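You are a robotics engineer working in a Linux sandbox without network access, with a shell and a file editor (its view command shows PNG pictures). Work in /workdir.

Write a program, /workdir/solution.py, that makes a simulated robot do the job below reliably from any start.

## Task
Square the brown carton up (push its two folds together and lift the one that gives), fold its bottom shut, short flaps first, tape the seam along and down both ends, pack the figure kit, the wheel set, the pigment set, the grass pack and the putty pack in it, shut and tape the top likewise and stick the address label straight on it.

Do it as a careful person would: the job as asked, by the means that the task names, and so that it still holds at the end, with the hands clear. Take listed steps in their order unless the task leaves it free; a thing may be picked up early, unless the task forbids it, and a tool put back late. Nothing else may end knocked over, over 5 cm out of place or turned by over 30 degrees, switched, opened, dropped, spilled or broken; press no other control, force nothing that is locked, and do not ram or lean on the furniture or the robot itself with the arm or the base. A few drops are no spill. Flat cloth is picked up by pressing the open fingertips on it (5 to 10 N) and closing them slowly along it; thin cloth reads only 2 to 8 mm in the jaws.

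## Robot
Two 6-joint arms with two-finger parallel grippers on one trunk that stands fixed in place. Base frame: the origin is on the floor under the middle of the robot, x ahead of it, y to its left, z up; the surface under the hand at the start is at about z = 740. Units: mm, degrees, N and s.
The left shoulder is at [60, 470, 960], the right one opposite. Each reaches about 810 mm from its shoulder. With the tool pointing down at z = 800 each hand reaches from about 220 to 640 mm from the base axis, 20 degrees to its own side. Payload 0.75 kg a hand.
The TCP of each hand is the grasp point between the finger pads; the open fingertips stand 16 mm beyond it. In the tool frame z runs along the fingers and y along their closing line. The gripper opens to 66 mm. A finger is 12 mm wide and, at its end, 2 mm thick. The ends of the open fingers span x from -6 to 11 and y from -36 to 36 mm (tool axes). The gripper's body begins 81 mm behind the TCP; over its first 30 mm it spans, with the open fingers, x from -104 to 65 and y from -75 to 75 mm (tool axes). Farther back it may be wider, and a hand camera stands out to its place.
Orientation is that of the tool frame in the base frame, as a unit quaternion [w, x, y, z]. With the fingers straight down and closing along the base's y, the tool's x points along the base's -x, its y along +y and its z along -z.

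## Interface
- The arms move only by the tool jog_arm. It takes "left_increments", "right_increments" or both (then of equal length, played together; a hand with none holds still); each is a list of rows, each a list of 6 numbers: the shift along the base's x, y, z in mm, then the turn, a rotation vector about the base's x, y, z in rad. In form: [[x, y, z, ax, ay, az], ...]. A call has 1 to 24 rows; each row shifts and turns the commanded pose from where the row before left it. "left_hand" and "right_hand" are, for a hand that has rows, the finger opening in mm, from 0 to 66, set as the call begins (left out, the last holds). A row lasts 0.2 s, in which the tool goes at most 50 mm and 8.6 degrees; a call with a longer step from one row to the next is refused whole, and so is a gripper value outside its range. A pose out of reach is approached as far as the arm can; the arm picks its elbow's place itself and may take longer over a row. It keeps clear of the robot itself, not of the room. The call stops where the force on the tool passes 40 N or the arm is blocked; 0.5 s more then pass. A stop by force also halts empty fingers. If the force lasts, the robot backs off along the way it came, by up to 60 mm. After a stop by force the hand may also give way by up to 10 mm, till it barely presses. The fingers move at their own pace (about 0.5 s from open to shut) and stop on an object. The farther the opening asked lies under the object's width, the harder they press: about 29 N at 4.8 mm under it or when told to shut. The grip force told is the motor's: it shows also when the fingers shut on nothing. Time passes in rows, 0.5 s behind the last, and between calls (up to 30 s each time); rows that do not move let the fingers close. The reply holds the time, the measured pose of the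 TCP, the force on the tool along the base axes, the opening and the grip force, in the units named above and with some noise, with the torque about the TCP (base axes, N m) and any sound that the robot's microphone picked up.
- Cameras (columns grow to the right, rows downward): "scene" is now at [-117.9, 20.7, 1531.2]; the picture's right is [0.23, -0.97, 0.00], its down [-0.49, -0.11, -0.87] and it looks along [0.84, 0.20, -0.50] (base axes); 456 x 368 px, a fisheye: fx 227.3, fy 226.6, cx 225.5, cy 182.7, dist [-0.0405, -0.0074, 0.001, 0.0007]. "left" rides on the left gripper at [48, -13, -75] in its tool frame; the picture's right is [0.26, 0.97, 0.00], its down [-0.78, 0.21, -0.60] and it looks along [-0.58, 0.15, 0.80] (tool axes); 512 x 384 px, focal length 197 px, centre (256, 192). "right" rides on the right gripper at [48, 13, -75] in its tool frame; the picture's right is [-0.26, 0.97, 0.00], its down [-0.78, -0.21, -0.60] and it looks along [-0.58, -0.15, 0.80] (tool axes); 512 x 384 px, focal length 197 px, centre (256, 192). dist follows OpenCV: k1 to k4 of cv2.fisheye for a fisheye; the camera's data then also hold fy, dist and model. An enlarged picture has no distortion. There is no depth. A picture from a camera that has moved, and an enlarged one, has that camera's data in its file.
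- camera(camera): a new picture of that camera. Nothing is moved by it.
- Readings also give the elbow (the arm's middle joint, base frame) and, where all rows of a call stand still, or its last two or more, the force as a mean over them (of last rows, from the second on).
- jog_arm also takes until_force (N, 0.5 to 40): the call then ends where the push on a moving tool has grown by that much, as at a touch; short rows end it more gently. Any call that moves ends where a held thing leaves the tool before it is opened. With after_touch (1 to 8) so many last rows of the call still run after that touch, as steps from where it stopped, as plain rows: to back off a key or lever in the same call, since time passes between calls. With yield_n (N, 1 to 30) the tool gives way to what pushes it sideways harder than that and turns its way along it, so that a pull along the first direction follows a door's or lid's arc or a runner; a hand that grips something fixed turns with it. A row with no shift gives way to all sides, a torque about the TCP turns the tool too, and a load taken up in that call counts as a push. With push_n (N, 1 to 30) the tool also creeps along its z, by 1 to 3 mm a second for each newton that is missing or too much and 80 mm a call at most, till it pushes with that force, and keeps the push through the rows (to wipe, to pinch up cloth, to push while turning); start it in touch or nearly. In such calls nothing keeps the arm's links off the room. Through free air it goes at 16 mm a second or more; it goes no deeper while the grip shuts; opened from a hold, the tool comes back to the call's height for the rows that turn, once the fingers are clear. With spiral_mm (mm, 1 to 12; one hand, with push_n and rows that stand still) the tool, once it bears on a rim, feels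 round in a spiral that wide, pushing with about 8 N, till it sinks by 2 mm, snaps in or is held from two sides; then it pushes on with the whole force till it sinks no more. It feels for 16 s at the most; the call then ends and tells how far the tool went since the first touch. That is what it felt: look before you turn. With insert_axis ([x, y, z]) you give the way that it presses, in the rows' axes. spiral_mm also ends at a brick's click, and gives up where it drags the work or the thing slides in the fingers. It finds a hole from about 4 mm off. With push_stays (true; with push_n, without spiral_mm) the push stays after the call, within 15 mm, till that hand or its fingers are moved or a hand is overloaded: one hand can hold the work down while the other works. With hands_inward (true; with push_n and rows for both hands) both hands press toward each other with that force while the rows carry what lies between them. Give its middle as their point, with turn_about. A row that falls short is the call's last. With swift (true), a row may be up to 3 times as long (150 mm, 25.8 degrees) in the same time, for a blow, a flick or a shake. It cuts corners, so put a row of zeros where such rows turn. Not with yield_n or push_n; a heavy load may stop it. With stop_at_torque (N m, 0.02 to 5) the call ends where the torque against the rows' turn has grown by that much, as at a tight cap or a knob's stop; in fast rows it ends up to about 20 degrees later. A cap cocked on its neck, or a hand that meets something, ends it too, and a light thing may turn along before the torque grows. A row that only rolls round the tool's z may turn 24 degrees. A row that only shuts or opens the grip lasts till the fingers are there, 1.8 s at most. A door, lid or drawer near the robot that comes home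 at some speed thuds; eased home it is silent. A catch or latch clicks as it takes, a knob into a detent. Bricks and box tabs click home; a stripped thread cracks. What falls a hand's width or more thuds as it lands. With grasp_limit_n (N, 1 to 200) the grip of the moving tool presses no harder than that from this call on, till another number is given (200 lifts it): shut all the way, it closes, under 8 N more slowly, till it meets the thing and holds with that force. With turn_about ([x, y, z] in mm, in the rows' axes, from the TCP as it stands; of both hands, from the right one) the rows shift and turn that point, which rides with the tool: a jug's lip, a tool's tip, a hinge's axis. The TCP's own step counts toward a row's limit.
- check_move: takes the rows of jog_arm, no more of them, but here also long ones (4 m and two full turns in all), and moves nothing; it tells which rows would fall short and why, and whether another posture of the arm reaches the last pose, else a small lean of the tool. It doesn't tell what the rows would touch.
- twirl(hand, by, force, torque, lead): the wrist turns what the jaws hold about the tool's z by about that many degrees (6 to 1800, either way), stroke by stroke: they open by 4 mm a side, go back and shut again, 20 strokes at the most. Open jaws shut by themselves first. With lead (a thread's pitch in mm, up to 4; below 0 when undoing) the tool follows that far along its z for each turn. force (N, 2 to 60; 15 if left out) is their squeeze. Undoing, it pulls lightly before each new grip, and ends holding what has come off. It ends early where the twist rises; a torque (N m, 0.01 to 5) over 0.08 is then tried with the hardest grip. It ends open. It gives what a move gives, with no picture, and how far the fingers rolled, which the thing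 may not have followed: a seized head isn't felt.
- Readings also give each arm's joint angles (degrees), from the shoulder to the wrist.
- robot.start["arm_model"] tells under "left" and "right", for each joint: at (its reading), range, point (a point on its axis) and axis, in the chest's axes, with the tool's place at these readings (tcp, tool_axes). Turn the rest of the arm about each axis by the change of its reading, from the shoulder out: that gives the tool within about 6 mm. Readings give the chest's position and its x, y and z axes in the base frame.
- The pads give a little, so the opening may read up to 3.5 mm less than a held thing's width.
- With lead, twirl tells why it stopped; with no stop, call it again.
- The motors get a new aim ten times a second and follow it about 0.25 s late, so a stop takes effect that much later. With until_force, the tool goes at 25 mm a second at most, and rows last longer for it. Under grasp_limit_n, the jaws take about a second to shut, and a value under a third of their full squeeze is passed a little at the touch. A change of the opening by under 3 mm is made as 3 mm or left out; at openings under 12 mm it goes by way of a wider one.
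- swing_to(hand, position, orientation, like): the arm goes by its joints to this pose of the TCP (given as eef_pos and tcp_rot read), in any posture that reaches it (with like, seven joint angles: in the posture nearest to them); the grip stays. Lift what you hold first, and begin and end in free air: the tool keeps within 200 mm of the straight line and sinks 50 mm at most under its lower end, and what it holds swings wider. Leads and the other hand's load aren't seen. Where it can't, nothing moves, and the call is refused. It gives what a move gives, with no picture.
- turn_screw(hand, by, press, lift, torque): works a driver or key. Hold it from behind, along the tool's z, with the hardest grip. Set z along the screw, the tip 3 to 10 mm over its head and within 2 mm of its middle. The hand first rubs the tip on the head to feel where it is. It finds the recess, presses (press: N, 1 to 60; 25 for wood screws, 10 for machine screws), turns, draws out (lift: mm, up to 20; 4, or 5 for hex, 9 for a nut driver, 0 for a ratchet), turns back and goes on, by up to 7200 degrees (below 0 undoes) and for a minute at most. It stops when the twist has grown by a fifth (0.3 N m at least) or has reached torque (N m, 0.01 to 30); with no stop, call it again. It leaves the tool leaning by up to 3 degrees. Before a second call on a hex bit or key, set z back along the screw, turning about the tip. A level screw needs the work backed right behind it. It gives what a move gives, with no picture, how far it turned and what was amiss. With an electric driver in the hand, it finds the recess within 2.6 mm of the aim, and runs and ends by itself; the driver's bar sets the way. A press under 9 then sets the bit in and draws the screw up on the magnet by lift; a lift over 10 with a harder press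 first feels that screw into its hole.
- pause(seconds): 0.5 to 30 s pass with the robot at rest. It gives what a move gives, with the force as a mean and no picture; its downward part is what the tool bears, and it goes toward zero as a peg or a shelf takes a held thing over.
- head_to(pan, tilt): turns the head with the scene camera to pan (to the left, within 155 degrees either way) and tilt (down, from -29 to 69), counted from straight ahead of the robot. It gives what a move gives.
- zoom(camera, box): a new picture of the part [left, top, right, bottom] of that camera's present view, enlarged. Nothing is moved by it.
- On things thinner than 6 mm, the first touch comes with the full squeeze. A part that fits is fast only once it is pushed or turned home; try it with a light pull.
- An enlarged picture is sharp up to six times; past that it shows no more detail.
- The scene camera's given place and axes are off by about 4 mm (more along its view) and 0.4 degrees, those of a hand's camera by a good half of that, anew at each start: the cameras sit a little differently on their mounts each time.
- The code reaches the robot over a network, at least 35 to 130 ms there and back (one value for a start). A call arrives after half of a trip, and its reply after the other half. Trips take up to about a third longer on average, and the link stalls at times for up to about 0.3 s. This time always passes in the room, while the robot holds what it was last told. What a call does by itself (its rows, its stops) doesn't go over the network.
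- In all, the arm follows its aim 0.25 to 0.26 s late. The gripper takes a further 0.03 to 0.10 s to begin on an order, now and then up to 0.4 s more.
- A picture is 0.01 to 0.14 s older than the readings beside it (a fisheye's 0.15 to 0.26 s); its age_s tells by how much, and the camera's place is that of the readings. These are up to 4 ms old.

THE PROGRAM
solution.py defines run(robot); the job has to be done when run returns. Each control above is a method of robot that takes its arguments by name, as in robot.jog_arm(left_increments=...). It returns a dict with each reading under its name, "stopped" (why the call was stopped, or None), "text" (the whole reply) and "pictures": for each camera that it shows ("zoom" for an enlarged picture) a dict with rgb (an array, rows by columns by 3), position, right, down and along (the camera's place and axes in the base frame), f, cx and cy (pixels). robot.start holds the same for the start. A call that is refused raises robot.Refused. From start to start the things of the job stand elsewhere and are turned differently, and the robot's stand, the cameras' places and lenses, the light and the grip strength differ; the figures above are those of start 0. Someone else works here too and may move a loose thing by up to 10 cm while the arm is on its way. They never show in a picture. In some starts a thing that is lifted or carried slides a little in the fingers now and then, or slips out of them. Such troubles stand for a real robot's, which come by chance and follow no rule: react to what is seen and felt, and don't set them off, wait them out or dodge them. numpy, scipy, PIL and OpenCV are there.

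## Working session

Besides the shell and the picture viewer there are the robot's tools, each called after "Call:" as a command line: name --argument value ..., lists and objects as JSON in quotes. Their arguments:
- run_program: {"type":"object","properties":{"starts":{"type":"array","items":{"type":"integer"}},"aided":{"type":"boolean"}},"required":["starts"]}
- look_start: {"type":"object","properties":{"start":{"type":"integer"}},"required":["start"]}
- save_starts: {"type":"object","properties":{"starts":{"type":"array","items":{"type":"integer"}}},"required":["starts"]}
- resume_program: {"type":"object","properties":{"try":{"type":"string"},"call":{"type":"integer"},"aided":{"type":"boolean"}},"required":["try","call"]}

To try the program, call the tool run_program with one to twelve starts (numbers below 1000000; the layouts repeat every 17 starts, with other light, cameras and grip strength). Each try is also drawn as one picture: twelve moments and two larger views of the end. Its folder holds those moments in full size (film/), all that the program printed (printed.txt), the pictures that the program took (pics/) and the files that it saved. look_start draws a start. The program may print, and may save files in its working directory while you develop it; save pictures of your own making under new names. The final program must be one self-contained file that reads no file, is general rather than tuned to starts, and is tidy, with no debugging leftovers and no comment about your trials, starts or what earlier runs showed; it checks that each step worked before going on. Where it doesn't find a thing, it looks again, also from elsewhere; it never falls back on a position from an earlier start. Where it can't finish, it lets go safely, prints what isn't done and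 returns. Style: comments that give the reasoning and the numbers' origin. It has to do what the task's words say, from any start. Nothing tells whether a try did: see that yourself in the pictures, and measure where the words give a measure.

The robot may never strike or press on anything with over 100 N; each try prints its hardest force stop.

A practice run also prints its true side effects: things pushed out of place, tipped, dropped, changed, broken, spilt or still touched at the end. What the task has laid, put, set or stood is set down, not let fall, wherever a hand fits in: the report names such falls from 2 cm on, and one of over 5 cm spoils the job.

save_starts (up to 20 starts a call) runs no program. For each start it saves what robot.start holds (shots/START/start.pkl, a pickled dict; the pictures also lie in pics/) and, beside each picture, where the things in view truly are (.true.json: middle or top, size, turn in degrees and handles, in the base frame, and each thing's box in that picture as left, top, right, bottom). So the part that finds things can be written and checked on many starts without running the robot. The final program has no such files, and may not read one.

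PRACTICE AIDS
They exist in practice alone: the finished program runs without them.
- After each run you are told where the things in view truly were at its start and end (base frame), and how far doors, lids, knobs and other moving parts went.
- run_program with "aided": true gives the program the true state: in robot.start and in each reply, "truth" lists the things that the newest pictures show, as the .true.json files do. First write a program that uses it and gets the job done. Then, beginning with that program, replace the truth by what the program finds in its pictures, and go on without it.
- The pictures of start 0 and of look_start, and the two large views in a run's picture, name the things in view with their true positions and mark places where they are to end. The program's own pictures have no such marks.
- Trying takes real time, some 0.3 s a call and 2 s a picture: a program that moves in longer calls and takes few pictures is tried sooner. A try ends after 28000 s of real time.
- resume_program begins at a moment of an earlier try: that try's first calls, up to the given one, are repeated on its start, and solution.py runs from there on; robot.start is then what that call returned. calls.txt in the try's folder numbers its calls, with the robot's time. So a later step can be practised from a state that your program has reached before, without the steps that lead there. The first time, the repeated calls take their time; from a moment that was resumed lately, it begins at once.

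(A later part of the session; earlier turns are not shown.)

```bash
cd /workdir; cat src/48_see_packs.py src/50_packs.py src/58_see_carton.py src/65_packing.py
```

```text
# ---------------------------------------------------------------- finding the packs

# Length, width, height and colour, from the pictures.
PACKS = {"figure kit": (84, 52, 26), "wheel set": (66, 44, 30), "pigment set": (88, 34, 34),
         "grass pack": (58, 42, 24), "putty pack": (78, 30, 28)}
PACK_TINTS = dict(zip(PACKS, ("green", "blue", "orange", "yellow", "red")))


class Pack(Pose):
    """A pack as it lies on the table: its frame is in the middle of its top, x along the longer side of that."""

    def __init__(self, name, size, x, y, yaw):
        super().__init__((x, y, TABLE + size[2]), rz(yaw))
        self.name, self.size = name, size
        self.low, self.high = np.multiply(size, (-0.5, -0.5, -1)), np.multiply(size, (0.5, 0.5, 0))
        self.corners = self @ lattice(*zip(self.low, self.high), n=2)


def pack_evidence(view, name):
    """A pack is its colour with white print. Other packs and the robot may be in front of it."""
    own = view.tinted(PACK_TINTS[name])
    beside = cv2.dilate(np.uint8(own), np.ones((15, 15))) > 0
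    table = view.tinted("brown") & (view.colour[..., 2] > -1)
    return Evidence(view, np.select([own, view.white & beside, table, view.blind], [1, 0.6, -0.8, 0], -0.1))


def fit_pack(view, name, middle, sizes, yaws):
    """A score up to 1 and the pack near this point that explains the picture best; in doubt it lies flat."""
    evidence, fits = pack_evidence(view, name), []
    for size, yaw in itertools.product(sizes, yaws):
        start = view.at_height(view.pixels(middle), TABLE + size[2] / 2)
        total, at = climb(lambda at: evidence.within(Pack(name, size, *at).corners)[0], (*start[:2], yaw), (4, 4, 8))
        fits.append((total * (1 if size == PACKS[name] else 0.9), Pack(name, size, *at)))
    total, pack = max(fits, key=first)
    return total / evidence.within(pack.corners)[1], pack


def spot_pack(view, name):
    """Fits the pack where its colour is densest beside white print, lying flat, on its side or on its end."""
    length, width, height = PACKS[name]
    places = lattice((190, 760), (-330, 800), n=150) @ np.eye(3)[:2] + (TABLE + 15) * Z
    size = int(30 * view.scale(view.at_height(np.divide(view.rgb.shape[1::-1], 2), TABLE)))
    own, white = (cv2.blur(np.float32(mask), (size, size)) for mask in (view.tinted(PACK_TINTS[name]), view.white))
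    likely = np.pad((own * np.minimum(white, 0.1))[1:-1, 1:-1], 1)
    sizes = [(length, width, height), (length, height, width), (width, height, length)]
    return fit_pack(view, name, places[view.read(places, likely).argmax()], sizes, (0, 45, 90, 135))


def find_packs(eye, names):
    """The packs on the table, from pictures of its left part and of its middle."""
    best = {}
    for views in zip(*(eye.views(vec(450, y, TABLE), 620) for y in (500, -20))):
        for view, name in itertools.product(views, names):
            best[name] = max(best.get(name, (0, None)), spot_pack(view, name), key=first)
        DBGK(best)
        missing = [name for name in names if best[name][0] < 0.2]      # a pack in plain view scores 0.3 to 0.75
        if not missing:
            return {name: best[name][1] for name in names}
    raise Trouble(f"the {missing[0]} isn't to be seen")


def close_look(eye, pack):
    """The same pack from a picture that shows it large: good to about a millimetre and a degree."""
    for view in eye.views(pack.p, 300):
        score, closer = spot_pack(view, pack.name)
        DBGK({pack.name: (score, closer)})
        if score > 0.2:
            return closer
    raise Trouble(f"the {pack.name} isn't to be seen")


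def confirm_pack(eye, pack):
    view = eye.view(pack.p, 300)
    total, area = pack_evidence(view, pack.name).within(pack.corners)
    best = fit_pack(view, pack.name, pack @ (pack.low * Z / 2), [pack.size], [yaw_of(pack)])[0]
    DBG('confirm', pack.name, '%.2f %.2f' % (total / area, best))
    if total / area < max(0.05, 0.7 * best):
        raise Trouble(f"the {pack.name} has been moved")


def find_packed(eye, box):
    """The packs whose colour shows in the open carton; even one that lies under another shows over 300 square mm."""
    view = eye.view(box.p - 30 * Z, 320)
    opening = box @ lattice((-WIDTH / 2, WIDTH / 2), (-LENGTH / 2, LENGTH / 2), (0, 0), n=2)
    lit = view.colour[..., 2] + view.colour[..., :2].max(2).clip(0) > -1       # card in deep shade looks orange
    shown = {name: Evidence(view, cv2.erode(np.uint8(view.tinted(tint) & lit), np.ones((3, 3)))).within(opening)[0]
             for name, tint in PACK_TINTS.items()}
    DBG('packed', np.round(list(shown.values())) // view.scale(box.p) ** 2)
    return [name for name in PACKS if shown[name] > 100 * view.scale(box.p) ** 2]
# ---------------------------------------------------------------- handling the packs

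# Where packs wait while the carton is made: left of all that work, and far enough apart for the fingers.
WAITING = [(545, 610), (425, 560), (545, 490), (425, 440), (545, 370), (425, 680)]
HAND_OVER = [(300, 150), (275, 125)]        # both hands reach these
PACK_GRIP = 12                      # N: holds a pack of 100 g many times over and doesn't crush it
PACKING_PITCH = 14                  # the hand's rear camera then passes above the carton's rim
HOVER = 80                          # from this height the hand doesn't hide the pack


def pack_opening(pack):
    return min(66, pack.size[1] + 18)


def pack_grip(pack, flip, pitch, roll):
    """The tool's pose in the pack's frame. The tips go 13 mm deep, or less where the lower one would meet the table."""
    depth = min(13, pack.size[2] - 3 - (pack_opening(pack) / 2 + 1.5) * abs(sind(roll)))
    return place(-depth * Z, rz(flip) @ rx(roll) @ ry(-pitch) @ DOWN)


def obstacles(eye, pack, others):
    """Boxes (frame, low corner, high corner) that a hand at this pack has to keep off."""
    feeder = (eye.feeder, (-57, -60, -75), (86, 60, 0))
    leaflet = (Pose(), (max(550, pack.p[0] + 60), -999, 0), (999, -60, 1100))
    return [feeder, leaflet, PLATE] + [(other, other.low, other.high) for other in others]


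def choose_grip(pack, boxes, hands=HANDS, pitches=(PACKING_PITCH, 0, 22, 30, 38, -14, -22, -30, -38)):
    """The hand and the grip (flip, pitch, roll) that reach this pack with the least slant and the most room.

    Pitch is about the closing line and keeps the pads flat on the pack, so it costs less than roll.
    """
    outline = np.vstack([HAND_BODY] + [finger(pack_opening(pack), s, d) for s in (1, -1) for d in (12, 25, 40, 60)])
    options = []
    for grip in itertools.product((0, 180), pitches, (0, 8, -8, 14, -14, 19, -19, 24, -24)):
        local = pack_grip(pack, *grip)
        tool = pack @ local
        bite = -(local @ TIP)[2] - pack.size[1] / 2 * abs(np.tan(np.radians(grip[2])))     # of the upper finger
        for hand in hands:
            if bite > 4 and at_ease(hand, tool) and at_ease(hand, tool + HOVER * Z):
                room = min(gap(tool @ outline, *box) for box in boxes)
                cost = abs(grip[2]) + 0.3 * abs(grip[1] - PACKING_PITCH) + 0.03 * abs(inverse(hand, tool)[5])
                options.append((cost + 5 * max(0, 12 - room) + 50 * (hand == "right"), hand, grip))
    return min(options)[1:] if options else (None, None)


def check_hold(body, hand, pack):
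    if not pack.size[1] - 8 < body.arm[hand].width < pack.size[1] + 6:
        raise Trouble(f"the {pack.name} isn't in the fingers")


def pick_pack(body, eye, pack, hand, grip):
    """Takes the pack and lifts it over its neighbours."""
    arm, tool = body.arm[hand], pack @ pack_grip(pack, *grip)
    body.swing(**{hand: tool + HOVER * Z}, grip={hand: pack_opening(pack)})
    confirm_pack(eye, pack)
    body.move(**{hand: tool + 25 * Z}, speed=20, free=True)
    confirm_pack(eye, pack)
    body.move(**{hand: tool}, speed=8)
    if arm.held_back()[2] > 5:
        raise Trouble(f"a finger has landed on the {pack.name}")
    body.grip(hand, 0, rows=8, grasp_limit_n=PACK_GRIP)
    check_hold(body, hand, pack)
    arm.put_down = lambda: set_down(body, hand, pack, tool, max(HOVER, arm.pose.p[2] - tool.p[2] + 20))
    body.move(**{hand: tool + 52 * Z}, speed=15)
    check_hold(body, hand, pack)


def set_down(body, hand, pack, tool, height):
    body.swing(**{hand: tool + height * Z})
    check_hold(body, hand, pack)
    body.move(**{hand: tool + 12 * Z}, speed=15, free=True)
    body.move(**{hand: tool}, speed=5)
    body.release(hand, pack_opening(pack))
    body.move(**{hand: tool + HOVER * Z}, speed=20)


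def set_aside(body, eye, pack, others, boxes):
    """Moves one pack to a free waiting place or, from the right hand's side, to where the left can take it."""
    hand, grip = choose_grip(pack, boxes)
    if hand is None:
        raise Trouble(f"the {pack.name} lies out of reach")
    spots = [spot for spot in (WAITING if hand == "left" else HAND_OVER)
             if all(np.hypot(*(spot - other.p[:2])) > 90 for other in others)]
    local = pack_grip(pack, 0, grip[1], 0)      # once it is lifted, a pack lies square between the pads
    ends = [flat_pose(*spot, pack.p[2], yaw) @ local for spot in spots for yaw in sorted(range(-165, 181, 15), key=abs)]
    end = next((e for e in ends if at_ease(hand, e) and at_ease(hand, e + HOVER * Z)), None)
    if end is None:
        raise Trouble(f"there is no free place for the {pack.name}")
    pick_pack(body, eye, pack, hand, grip)
    lifted = body.arm[hand].goal
    if lifted.p[0] > 450 and lifted.p[1] < 200:     # first back from the label feeder
        way = lifted + 70 * unit((shoulder(hand) - lifted.p) * (1, 1, 0))
        if hand == "right":                         # this one has to pass in front of it
            way = flat_pose(390, -220, pack.p[2] + 52, 60) @ local
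        body.swing(**{hand: way})
    set_down(body, hand, pack, end, 52)
    body.rest([hand])


def clear_packs(body, eye):
    """Squaring and turning the carton need the whole middle of the table, so the packs wait at the side."""
    eye.feeder = eye.feeder or find_label(eye)
    *others, pack = sorted(find_packs(eye, PACKS).values(), key=lambda pack: (pack.p[1] < 340, pack.p[1]))
    if pack.p[1] >= 340:
        return True
    pack = close_look(eye, pack)
    set_aside(body, eye, pack, others, obstacles(eye, pack, others))
# ---------------------------------------------------------------- finding the carton

# The carton's measures between its creases, from the pictures.
LENGTH, WIDTH, DEPTH, FLAP, CARD = 220.0, 150.0, 91.0, 75.0, 3.5
END, SIDE = LENGTH / 2 + CARD, WIDTH / 2 + CARD         # from the middle to the outer faces
# Lying, the carton is a sleeve. Its frame is on the table under the front wall's middle, y along that wall.
# Standing, its frame is level with the upper long creases, y along the seam.
RIM_ON_FLAPS, RIM_ON_BOTTOM = TABLE + DEPTH + FLAP + 1, TABLE + DEPTH + 2.5
# Here both arms reach all round the carton, clear of the robot's plate, the label feeder and the tape gun.
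WORK = (335, 25)
# How far the short and the long flaps stand bent in at the stages of the work, in degrees.
UPRIGHT, SPLAYED, AJAR, CLOSED = (0, 0), (0, -42), (87, 53), (90, 90)


def carton_parts(upper, lower=0, angle=90, frame=Pose()):
    """Four upper flaps (two short, two long) bent in by the angles `upper`, the lower ones and the walls."""
    lean = WIDTH * vec(-sind(angle), -cosd(angle))
    a, b = vec(WIDTH / 2, -LENGTH / 2), vec(WIDTH / 2, LENGTH / 2)
    flaps, rest = [], []
    for (start, end), bent in zip(((b, b + lean), (a + lean, a), (a, b), (b + lean, a + lean)), upper):
        span = np.hypot(*(end - start))
        sunk = 4 * (span < LENGTH - 1)
        wall = frame @ flat_pose(*start, 0, heading(end - start))
        flap = lambda z, bend: block(wall @ Pose((0, -CARD / 2, z), rx(-bend)), (3, span - 3), (-CARD / 2, CARD / 2), (0, FLAP + 1))
        flaps.append(flap(-sunk, bent))
        rest += [flap(sunk - DEPTH, 180 - lower), block(wall, (0, span), (-CARD, 0), (sunk - DEPTH, -sunk))]
    return flaps + rest


def sleeves(*angles):
    """The shapes of the lying carton with its end walls raised by these angles."""
    return {a: (Pose(TABLE * Z), carton_parts([0] * 4, 0, a, Pose((DEPTH / 2, 0, SIDE), ry(90)))) for a in angles}


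def boxes(rim, *stages):
    """The shapes of the standing carton with its upper flaps at these stages."""
    return {(short, long): (Pose(rim * Z), carton_parts([short, short, long, long], 90 * (rim == RIM_ON_BOTTOM)))
            for short, long in stages}


def find_sleeve(eye):
    rough = find(eye, "carton", sleeves(2, 14, 35, 60, 78, 89), flat_pose(365, -95, 0), 160, 40, span=640)
    angles = (2, 6, 10, 14, 19, 25) if rough.state < 20 else rough.state + np.arange(-12, 10, 1.5)
    return find(eye, "carton", sleeves(*angles), rough - TABLE * Z, 14, 4, span=560)


def find_carton(eye, shapes, spot=WORK, yaw=0, turn_by=35):
    return find(eye, "carton", shapes, flat_pose(*spot, 0, yaw), 110, turn_by)


def taped(view, frame, stretch):
    """Whether tape, which is far more orange than card, runs all along this stretch of the frame's y."""
    orange = view.colour[..., 0] - view.colour[..., 1]
    def tint(x, y):
        return np.median(view.read(frame @ lattice((x - 12, x + 12), (y - 3, y + 3), (0, 0), n=5), orange))

    contrast = [tint(0, y) - (tint(-48, y) + tint(48, y)) / 2 for y in stretch]
    DBG('tape', np.round(100 * np.array(contrast)).astype(int))
    return min(contrast) > 0.2      # tape gives about 0.5, bare card 0
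# ---------------------------------------------------------------- packing

# Each pack lies across the carton, 16 mm beyond its middle: place along the seam, height of its bed, and the roll.
# The hand's plate is 150 mm wide, so it only gets a pack to an end by rolling; that pack then sinks flat by 1 cm.
# The gaps of 12 mm or more are for the fingers. The putty rides on the grass, out of the short flaps' sweep.
BERTHS = {"figure kit": (-83, 7.5, -28), "wheel set": (84, 7.5, 28), "pigment set": (-23, 5.5, 0),
          "grass pack": (28, 5.5, 0), "putty pack": (19, 29.5, 0)}


def in_berth(box, pack):
    """The tool's pose at the release."""
    (along, bed, roll), (_, width, height) = BERTHS[pack.name], pack.size
    edge = vec(0, -np.sign(roll) * width / 2, -height)
    berth = place(vec(16, along, TABLE + bed + height - RIM_ON_BOTTOM) + edge, rx(roll), edge)
    return box @ berth @ pack_grip(pack, 0, PACKING_PITCH, 0)


def pack_next(body, eye):
    box = find_carton(eye, boxes(RIM_ON_BOTTOM, SPLAYED))
    inside = find_packed(eye, box)
    if len(inside) == len(PACKS):
        return True
    pack, *others = find_packs(eye, [name for name in PACKS if name not in inside]).values()
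    pack = close_look(eye, pack)
    room = obstacles(eye, pack, others) + [(box, (-SIDE - 50, -END, -DEPTH), (SIDE + 50, END, FLAP))]
    hand, grip = choose_grip(pack, room, ["left"], [PACKING_PITCH])
    if hand is None:
        return set_aside(body, eye, pack, others, room)
    pick_pack(body, eye, pack, hand, grip)
    arm, tool = body.arm[hand], in_berth(box, pack)
    inward = -0.25 * BERTHS[pack.name][0] * box.R[:, 1]
    high = RIM_ON_BOTTOM + FLAP + 60
    above = tool + inward + (high - tool.p[2]) * Z
    body.move(left=eased(hand, arm.goal + (high - arm.goal.p[2]) * Z), speed=25)
    body.swing(left=above)
    check_hold(body, hand, pack)
    confirm(eye, box)
    body.move(left=tool + inward + 55 * Z, speed=20, free=True)
    arm.put_down = None         # from here on it is best left in the carton
    body.move(left=[tool + 10 * Z, tool], speed=6)
    DBGA('berth', box, body)
    body.release(hand, min(66, pack.size[1] + 7))
    body.move(left=[tool - 25 * tool.R[:, 2], tool + inward + 55 * Z], speed=8)
    body.move(left=above, speed=25)
    body.rest([hand])
```

```bash
cd /workdir; cat src/60_carton.py src/68_see_gun.py
```

```text
# ---------------------------------------------------------------- making the carton

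SHUT, OPEN = dict.fromkeys(HANDS, 0), dict.fromkeys(HANDS, 66)


def pressing(sleeve, spots, rise, force):
    """Shut fingertips on both ends of the flat carton, as upright as the reach allows: slanted ones slip."""
    stage = {}
    for hand, spot in zip(HANDS, spots):
        point = sleeve @ spot + rise * Z
        out = unit((point - shoulder(hand)) * (1, 1, 0))
        tilt = np.degrees(np.arcsin(np.clip((np.hypot(*(point - shoulder(hand))[:2]) - 585) / 216, 0, 1)))
        stage[hand] = place(point, axes(out * sind(tilt) - Z * cosd(tilt), x=-out), TIP + 5 * X, -force * Z)
    return stage


def drag_flat(body, eye, sleeve, goal):
    # Each hand stays 285 mm ahead, to clear the trunk's plate.
    spots = [spot + X * max(0, 285 - (sleeve @ spot)[0]) / sleeve.R[0, 0] for spot in (vec(-20, 90, 8), vec(0, -200, 12))]
    body.swing(**pressing(sleeve, spots, 110, 0), grip=SHUT)
    body.follow([pressing(sleeve, spots, 25, 0)], free=True)
    confirm(eye, sleeve, 640)
    body.follow([pressing(sleeve, spots, 0, force) for force in (0, 10)], speed=6)
    body.follow([pressing(sleeve.toward(goal, t), spots, 0, 10) for t in np.linspace(0, 1, 9)[1:]], speed=10, spin=3)
    body.follow([pressing(goal, spots, rise, 0) for rise in (0, 15)], speed=8)


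def backstop(sleeve, back=0, rise=0, lean=22, force=0):
    """The left fingertips, shut and standing on the table against the left fold."""
    point = (0, LENGTH / 2 + 10 * cosd(lean) + back, rise)
    R = rx(-lean) @ rz(90) @ DOWN
    return (sleeve @ place(point, R, TIP - 5 * X)).pushing(sleeve.R @ (0, -force, -2 * (rise == 0)))


NOTCH_FINGER = TIP - 33 * Y         # the outer one of the open right fingers


def in_notch(sleeve, angle, radius=WIDTH, inward=0, down=0):
    """That fingertip at the right fold, which goes round the front wall's right crease as the carton opens."""
    point = (0, -LENGTH / 2 - radius * cosd(angle), CARD + 1 + radius * sind(angle))
    return (sleeve @ place(point, rx(18) @ DOWN, NOTCH_FINGER)).pushing(sleeve.R @ (0, inward, -down))


def raise_sleeve(body, eye, sleeve, angle):
    """Pushes the two folds together and lifts the right one till the end walls stand; gives the carton's frame then.

    A fingertip jams if it is slid over the table, so the left one is set down and the carton is pushed up to it.
    """
    beside = in_notch(sleeve, angle) + sleeve.R @ (0, -10, 0)
    body.swing(backstop(sleeve, 5, 160), beside + 160 * Z, grip={"left": 0, "right": 66})
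    body.move(backstop(sleeve, 5, 15), beside + 15 * Z, free=True)
    confirm(eye, sleeve, 640)
    body.move(backstop(sleeve, 5), beside, speed=4)
    sleeve = sleeve + sleeve.R @ (0, 5 + body.arm["left"].held_back()[1], 0)
    body.move(right=in_notch(sleeve, angle), speed=4)
    body.move(backstop(sleeve, force=11), in_notch(sleeve, angle, inward=12))
    DBGA('squeezed', sleeve, body)
    for last in (30, 84):
        stages = [{"left": backstop(sleeve, lean=np.interp(a, (50, 84), (22, 33)), force=force),
                   "right": in_notch(sleeve, a, inward=force, down=max(a - 30, 0) / 9)}
                  for a in range(6, last + 1, 6) if a > angle for force in [np.interp(a, (14, 30, 84), (12, 8, 3))]]
        if stages and body.lag() < 9:
            body.follow(stages, speed=last / 12)
        DBGA(last, sleeve, body)
        angle = max(angle, last)
    if body.lag() >= 9:
        body.move(**{hand: arm.goal.pushing(0 * Z) + (0, -15 * MIRROR[hand], 25) for hand, arm in body.arm.items()},
                  speed=6)
        raise Trouble("a fingertip has lost its fold")
    return sleeve


def overbend(body, sleeve, start):
    """The creases spring back by about 50 degrees, less after a while held; their stop is at 135.

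    The fingertip lies deep in the fold, so the walls stand 3 degrees beyond the angle it is sent to.
    """
    body.move(right=[in_notch(sleeve, a, down=np.interp(a, (105, 125), (12, 4))) for a in np.linspace(start, 131, 9)],
              speed=5)
    body.wait(30)
    body.move(right=[in_notch(sleeve, a, down=2) for a in np.linspace(131, 86.5, 8)], speed=6)
    body.move(right=[in_notch(sleeve, 86.5), in_notch(sleeve, 86.5, WIDTH + 25)], speed=3)


def square_up(body, eye):
    sleeve = find_sleeve(eye)
    angle, spot = sleeve.state, flat_pose(*WORK, TABLE)     # there nothing is in the way of the fingers at the folds
    if angle > 86.5:
        return True
    if angle < 10 and not agree(sleeve, spot, 10, 4):
        drag_flat(body, eye, sleeve, spot)
    elif angle > 70:
        body.swing(right=in_notch(sleeve, angle - 3, WIDTH + 60), grip={"right": 66})
        body.move(right=in_notch(sleeve, angle - 3, WIDTH + 10), free=True)
        body.move(right=[in_notch(sleeve, angle - 3), in_notch(sleeve, angle - 3, down=12)], speed=4)
        overbend(body, sleeve, angle - 3)
    else:
        sleeve = raise_sleeve(body, eye, sleeve, angle)
        # Pressed down on its standing wall, the carton stays put without the left hand.
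        body.move(backstop(sleeve, lean=33, force=1), in_notch(sleeve, 85, inward=2, down=15), speed=4)
        body.move([backstop(sleeve, 8, 15, 33), backstop(sleeve, 40, 60, 33), backstop(sleeve, 150, 180)], speed=12)
        overbend(body, sleeve, 85)
    body.leave()


def clamp(middle, back=0, force=0, roll=0, rise=12):
    """Both hands level against the end walls, rolled about the line between them.

    Fingertips hold by friction only within about 12 degrees of square on; that much lifts the wrists off the table.
    The left hand is open and the right one shut: three points all touch, four wouldn't.
    """
    stage = {}
    for hand, m in MIRROR.items():
        tilt = rise * cosd(roll)
        R = ry(roll) @ rx(m * (90 - tilt)) @ rz(-90 * m) @ DOWN
        stage[hand] = (middle @ place((0, -m * (END + back + 5 * abs(sind(tilt))), 0), R)).pushing(m * force * middle.R[:, 1])
    return stage


def roll_over(body, eye, carton, start, roll_from, roll_to, end):
    """Takes the carton between the hands, lifts it, rolls it about its length and sets it down on the work spot."""
    force, aloft = 8, flat_pose(*WORK, TABLE + 165)     # its corners sweep a radius of 144 mm
    body.swing(**clamp(start + 170 * Z, 45, roll=roll_from), grip={"left": 66, "right": 0})
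    body.follow([clamp(start + 30 * Z, 35, roll=roll_from), clamp(start, 12, roll=roll_from)], free=True)
    confirm(eye, carton)
    body.follow([clamp(start, 0, f, roll_from) for f in (0, force)], speed=4)
    DBGA('clamped', start, body)
    body.follow([clamp(start + 20 * Z, 0, force, roll_from), clamp(aloft, 0, force, roll_from)], speed=10)
    DBGA('lifted', aloft, body)
    body.follow([clamp(aloft, 0, force, r) for r in np.linspace(roll_from, roll_to, 19)], speed=15, spin=5)
    DBGA('rolled', aloft, body)
    body.follow([clamp(end + 10 * Z, 0, force, roll_to), clamp(end, 0, force, roll_to)], speed=8)
    DBGA('down', end, body)
    body.follow([clamp(end, 0, 0, roll_to), clamp(end + 5 * Z, 20, 0, roll_to)], speed=6)
    body.follow([clamp(end + 170 * Z, 50, 0, roll_to)], speed=25)
    body.rest()


def stand_up(body, eye):
    """Onto its top flaps, so that the bottom is up. Held 10 mm above its middle, the hands clear the table."""
    carton = find_carton(eye, sleeves(86, 89, 92) | boxes(RIM_ON_FLAPS, UPRIGHT))
    if carton.state == UPRIGHT:
        return True
    roll_over(body, eye, carton, carton + (SIDE + 10) * Z, -90, 0, flat_pose(*WORK, TABLE + FLAP + DEPTH / 2) + 10 * X)


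def on_flap(box, crease, angle, radius, R, back=0, force=0):
    """Fingertips `radius` up the outside of the flap at this crease, which is bent in by `angle`, or `back` off it.

    Of a flap that leans out they can't get at the outside; there they push its edge with their flank.
    """
    inward = -unit(crease * (1, 1, 0))
    along = lambda a: inward * sind(a) + Z * cosd(a)
    into = along(max(angle, 0) + 90)
    corner = 5 * abs(R[:, 0] @ into) + 1.5 * abs(R[:, 1] @ into)
    point = crease + FLAP * along(angle) - (FLAP - radius) * along(max(angle, 0)) - (CARD + corner + back) * into
    return (box @ place(point, R)).pushing(box.R @ into * force)


def on_short_flaps(box, angle, radius=62, back=0, force=0):
    """Open fingers on both short flaps, whose creases lie 4 mm under the long ones. One tip would skew the carton.

    Leaning out by 33 degrees or more, the hand's plate stays beyond the ends of the long flaps.
    """
    lean = np.interp(radius, (30, 62), (33, 45))
    return {hand: on_flap(box, vec(0, -m * LENGTH / 2, -4), angle, radius, rx(m * lean) @ rz(90 * m) @ DOWN, back, force)
            for hand, m in MIRROR.items()}


def fold_short(body, eye, box):
    """Folds both short flaps in and on to their stop at 135 degrees.

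    The longer they are held there, the less they spring back; under 82 degrees the long flaps would jam on their edges.
    """
    body.swing(**on_short_flaps(box + 90 * Z, 0, back=25), grip=OPEN)
    body.follow([on_short_flaps(box, 0, back=15)], free=True)
    confirm(eye, box)
    body.follow([on_short_flaps(box, a, force=min(a / 4, 4)) for a in np.linspace(0, 75, 8)], speed=6)
    deep = [on_short_flaps(box, a, 30, force=8) for a in (85, 95, 105, 115, 125, 132)]
    body.follow([on_short_flaps(box, 80, 30, force=4)] + deep, speed=4)
    DBGA(134, box, body, True)
    for _ in range(2):
        body.wait(30)
    body.follow([on_short_flaps(box, a, 30) for a in (120, 105, 90, 75, 60)], speed=5)
    body.leave()


def on_long_flaps(box, angle, back=0, force=0):
    """Shut fingertips on the middle of both long flaps, the left hand's on the far one.

    These slants keep the hands 20 mm or more off the carton, the robot's plate and each other, and within reach.
    """
    return {"left": on_flap(box, WIDTH / 2 * X, angle, 60, rx(-40) @ ry(10) @ rz(90) @ DOWN, back, force),
            "right": on_flap(box, -WIDTH / 2 * X, angle, 60, rx(25) @ ry(-26) @ rz(60) @ DOWN, back, force)}


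def fold_long(body, eye, box):
    """Shuts both long flaps and holds them a while. They spring back to about 53 degrees, till they are taped."""
    start = min(box.state[1], 0)
    body.swing(**on_long_flaps(box + 90 * Z, start, 15), grip=SHUT)
    body.follow([on_long_flaps(box, start, 12)], free=True)
    confirm(eye, box)
    for begin, end in ((start, 28), (28, 38), (38, 48)):
        body.follow([on_long_flaps(box, a, force=min((a - start) / 5, 6)) for a in np.linspace(begin, end, 4)], speed=6)
        DBGA(end, box, body)
        if body.lag() > 12:
            body.follow([on_long_flaps(box, 15, 10)], speed=6)
            raise Trouble("the long flaps jam on the short ones")
    body.follow([on_long_flaps(box, a, force=7) for a in (60, 75, 90)], speed=5)
    DBGA(90, box, body, True)
    body.wait(25)
    body.follow([on_long_flaps(box, a) for a in (75, 60, 45)] + [on_long_flaps(box, 45, 15)], speed=8)
    body.leave()


def fold_flaps(body, eye, rim):
    long = SPLAYED[1] * (rim == RIM_ON_BOTTOM)
    shapes = boxes(rim, (0, long), (50, long), (85, long), (85, 10), AJAR)
    box = find_carton(eye, shapes)
    if box.state == AJAR:
        return True
    fold_short(body, eye, box)
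    box = find_carton(eye, shapes)
    if box.state[0] < 80:
        raise Trouble("the short flaps have sprung back")
    fold_long(body, eye, box)


def inside_long_flaps(box, angle, radius=52, back=0, force=0):
    """Shut fingertips on the inside of both long flaps, which lean out by `angle`; the left hand's on the near one."""
    stage = {}
    for hand, side, R in (("left", -1, rx(-35) @ rz(30) @ DOWN), ("right", 1, rx(35) @ rz(-90) @ DOWN)):
        along, into = (vec(side * sind(a), 0, cosd(a)) for a in (angle, angle + 90))
        corner = 5 * abs(R[:, 0] @ into) + 1.5 * abs(R[:, 1] @ into)
        point = side * WIDTH / 2 * X + radius * along - (corner + back) * into
        stage[hand] = (box @ place(point, R)).pushing(box.R @ into * force)
    return stage


def splay(body, eye):
    """Bends both long flaps out, at once so that the carton doesn't tip, to let the hand's rear camera past."""
    box = find_carton(eye, boxes(RIM_ON_BOTTOM, UPRIGHT, (0, -20), SPLAYED))
    if box.state == SPLAYED:
        return True
    body.swing(**inside_long_flaps(box + 90 * Z, 0, back=15), grip=SHUT)
    confirm(eye, box)
    body.follow([inside_long_flaps(box, 0, back=15)], speed=20, free=True)
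    body.follow([inside_long_flaps(box, a, force=min(a / 7, 4)) for a in (0, 10, 20, 30, 45, 60, 70, 80)], speed=6)
    DBGA(-80, box, body)
    body.wait(5)
    body.follow([inside_long_flaps(box, a) for a in (70, 55, 40, 25)], speed=8)
    body.leave()


def at_corners(box, side, back=0, force=0):
    """Open fingers astride two opposite upright edges: the left hand's is the far (side 1) or near one of its end."""
    stage = {}
    for hand, m in MIRROR.items():
        corner, out = -m * vec(side * SIDE, END, 0), -m * unit((side, 1, 0))
        tool = place(corner + (back - 31) * out - 27 * Z, axes(-Z - 0.27 * out, x=out))
        stage[hand] = (box @ tool).pushing(-force * box.R @ unit(corner))
    return stage


def slide(body, eye, box, goal, side):
    """Pushes and turns the standing carton over the table. Held by two corners, it needs no friction."""
    body.swing(**at_corners(box + 110 * Z, side, 20), grip=OPEN)
    body.follow([at_corners(box + 55 * Z, side, 18)], free=True)
    confirm(eye, box)
    body.follow([at_corners(box + 10 * Z, side, 18), at_corners(box, side, 14)], speed=20, free=True)
    body.follow([at_corners(box, side, 0, f) for f in (0, 3)], speed=5)
    body.follow([at_corners(box.toward(goal, t), side, 0, 3) for t in np.linspace(0, 1, 19)[1:]], speed=15, spin=5)
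    DBGA('slid', goal, body)
    body.follow([at_corners(goal, side), at_corners(goal, side, 14)], speed=7)
    body.leave()


def turn_across(body, eye, rim):
    """The first quarter of a half turn; the hands can't go round farther in one."""
    box = find_carton(eye, boxes(rim, CLOSED), yaw=45, turn_by=80)
    if yaw_of(box) > 70:
        return True
    slide(body, eye, box, flat_pose(*WORK, rim, 90), 1)


def turn_along(body, eye, rim):
    box = find_carton(eye, boxes(rim, CLOSED), yaw=-45, turn_by=80)
    if agree(box, flat_pose(*WORK, rim), 20, 8):
        return True
    slide(body, eye, box, flat_pose(*WORK, rim), -1)


def turn_over(body, eye):
    """Onto its taped bottom, held by the middle of its walls."""
    box = find_carton(eye, boxes(RIM_ON_FLAPS, CLOSED) | boxes(RIM_ON_BOTTOM, UPRIGHT))
    if box.state == UPRIGHT:
        return True
    roll_over(body, eye, box, box - (DEPTH / 2 + 4) * Z, 0, -180, flat_pose(*WORK, TABLE + CARD + DEPTH / 2 + 4))
# ---------------------------------------------------------------- finding the tape gun

# The gun's frame is in its middle: x from the handle to the roller, z along the roller's axle. Measured in pictures.
HANDLE, ROLL, ROLLER = vec(-95, -17, 0), vec(41, 6.5, 0), vec(141.5, -51.5, 0)
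GUN_FOOT, GUN_MIDDLE, ROLLER_RADIUS, GUN_WEIGHT = vec(149, -55, -27), vec(35, 0, 0), 12, 3.5
GUN_PARTS = [block(Pose(), (-147, -21), (-27, -7), (-13.5, 13.5)), drum(ROLL[:2], 54, (-24, 24)),
             drum(ROLL[:2], 36.5, (-24.4, 24.4)), drum(ROLLER[:2], 13.5, (-23, 23)),
             Prism(Pose(), [(-33, -33), (101, -51), (142, -58.5), (147, -49.5), (73, 18), (-32, 20)], -28, -27)]
# It lies on its plate; after a fall it may also lie on the other side, or stand on its roll or on its roller.
GUN_SHAPES = {state: (place((TABLE + height) * Z, R, ROLL), GUN_PARTS) for state, R, height in (
    ("flat", np.eye(3), 29), ("upside down", rx(180), 27),
    ("on its roll", ry(-21) @ rx(-90), 54), ("on its roller", ry(-7) @ rx(90), 57))}


def find_gun(eye):
    """First by its colours, as the only place with much orange and much red, then by its edges."""
    view = eye.view(vec(400, -300, TABLE), 900)
    places = lattice((190, 650), (-700, 150), n=120) @ np.eye(3)[:2] + (TABLE + 45) * Z
    size = int(110 * view.scale(vec(400, -450, TABLE)))
    orange, red = (cv2.blur(np.float32(view.tinted(tint)), (size, size)) for tint in ("orange", "red"))
    roll = places[view.read(places, orange * red).argmax()]
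    return find(eye, "tape gun", GUN_SHAPES, Pose(roll * (1, 1, 0)), 50, 180)


def in_hand(swing, along, twist, across=0, aside=0):
    """The gun's frame in the tool's, with the handle between the pads; its weight rolls it there by 1.5 degrees."""
    return place((across, aside, along), ry(swing) @ axes(-X, x=Z) @ rz(twist) @ rx(1.5), HANDLE)


def find_held_gun(body, eye):
    """The gun swings and twists between the pads and slides a little, so it is looked at before each use."""
    arm = body.arm["right"]
    for span in (360, 460):
        view = eye.view(arm.pose @ vec(-50, 0, 110), span, masked=False)
        points, directions = sketch(view, arm.pose @ in_hand(-25, 15, 0), GUN_PARTS, 4)

        def score(numbers, slack):
            gun = arm.pose @ in_hand(*numbers)
            off_middle = (numbers[3] / 40) ** 2 + (numbers[4] / 8) ** 2
            return view.support(gun @ points, directions @ gun.R.T, slack)[0] * (1 - off_middle)

        starts = [(*start, twist, 0, 0) for start in lattice((-48, 6), (-15, 57), n=19) for twist in range(3, -13, -2)]
        starts.sort(key=lambda numbers: -score(numbers, 3))
        fits = [climb(lambda n: score(n, 1.5), start, (1, 2, 1, 2, 1), 2) for start in starts[:12]]
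        best, numbers = max((climb(lambda n: score(n, 0.7), fit[1], (0.5, 1, 0.5, 1, 0.5), 2) for fit in fits), key=first)
        DBGH(body, best, numbers)
        if best > 0.12:         # it scores about 0.24
            return in_hand(*numbers)
    raise Trouble("the tape gun isn't to be seen in the hand")
```

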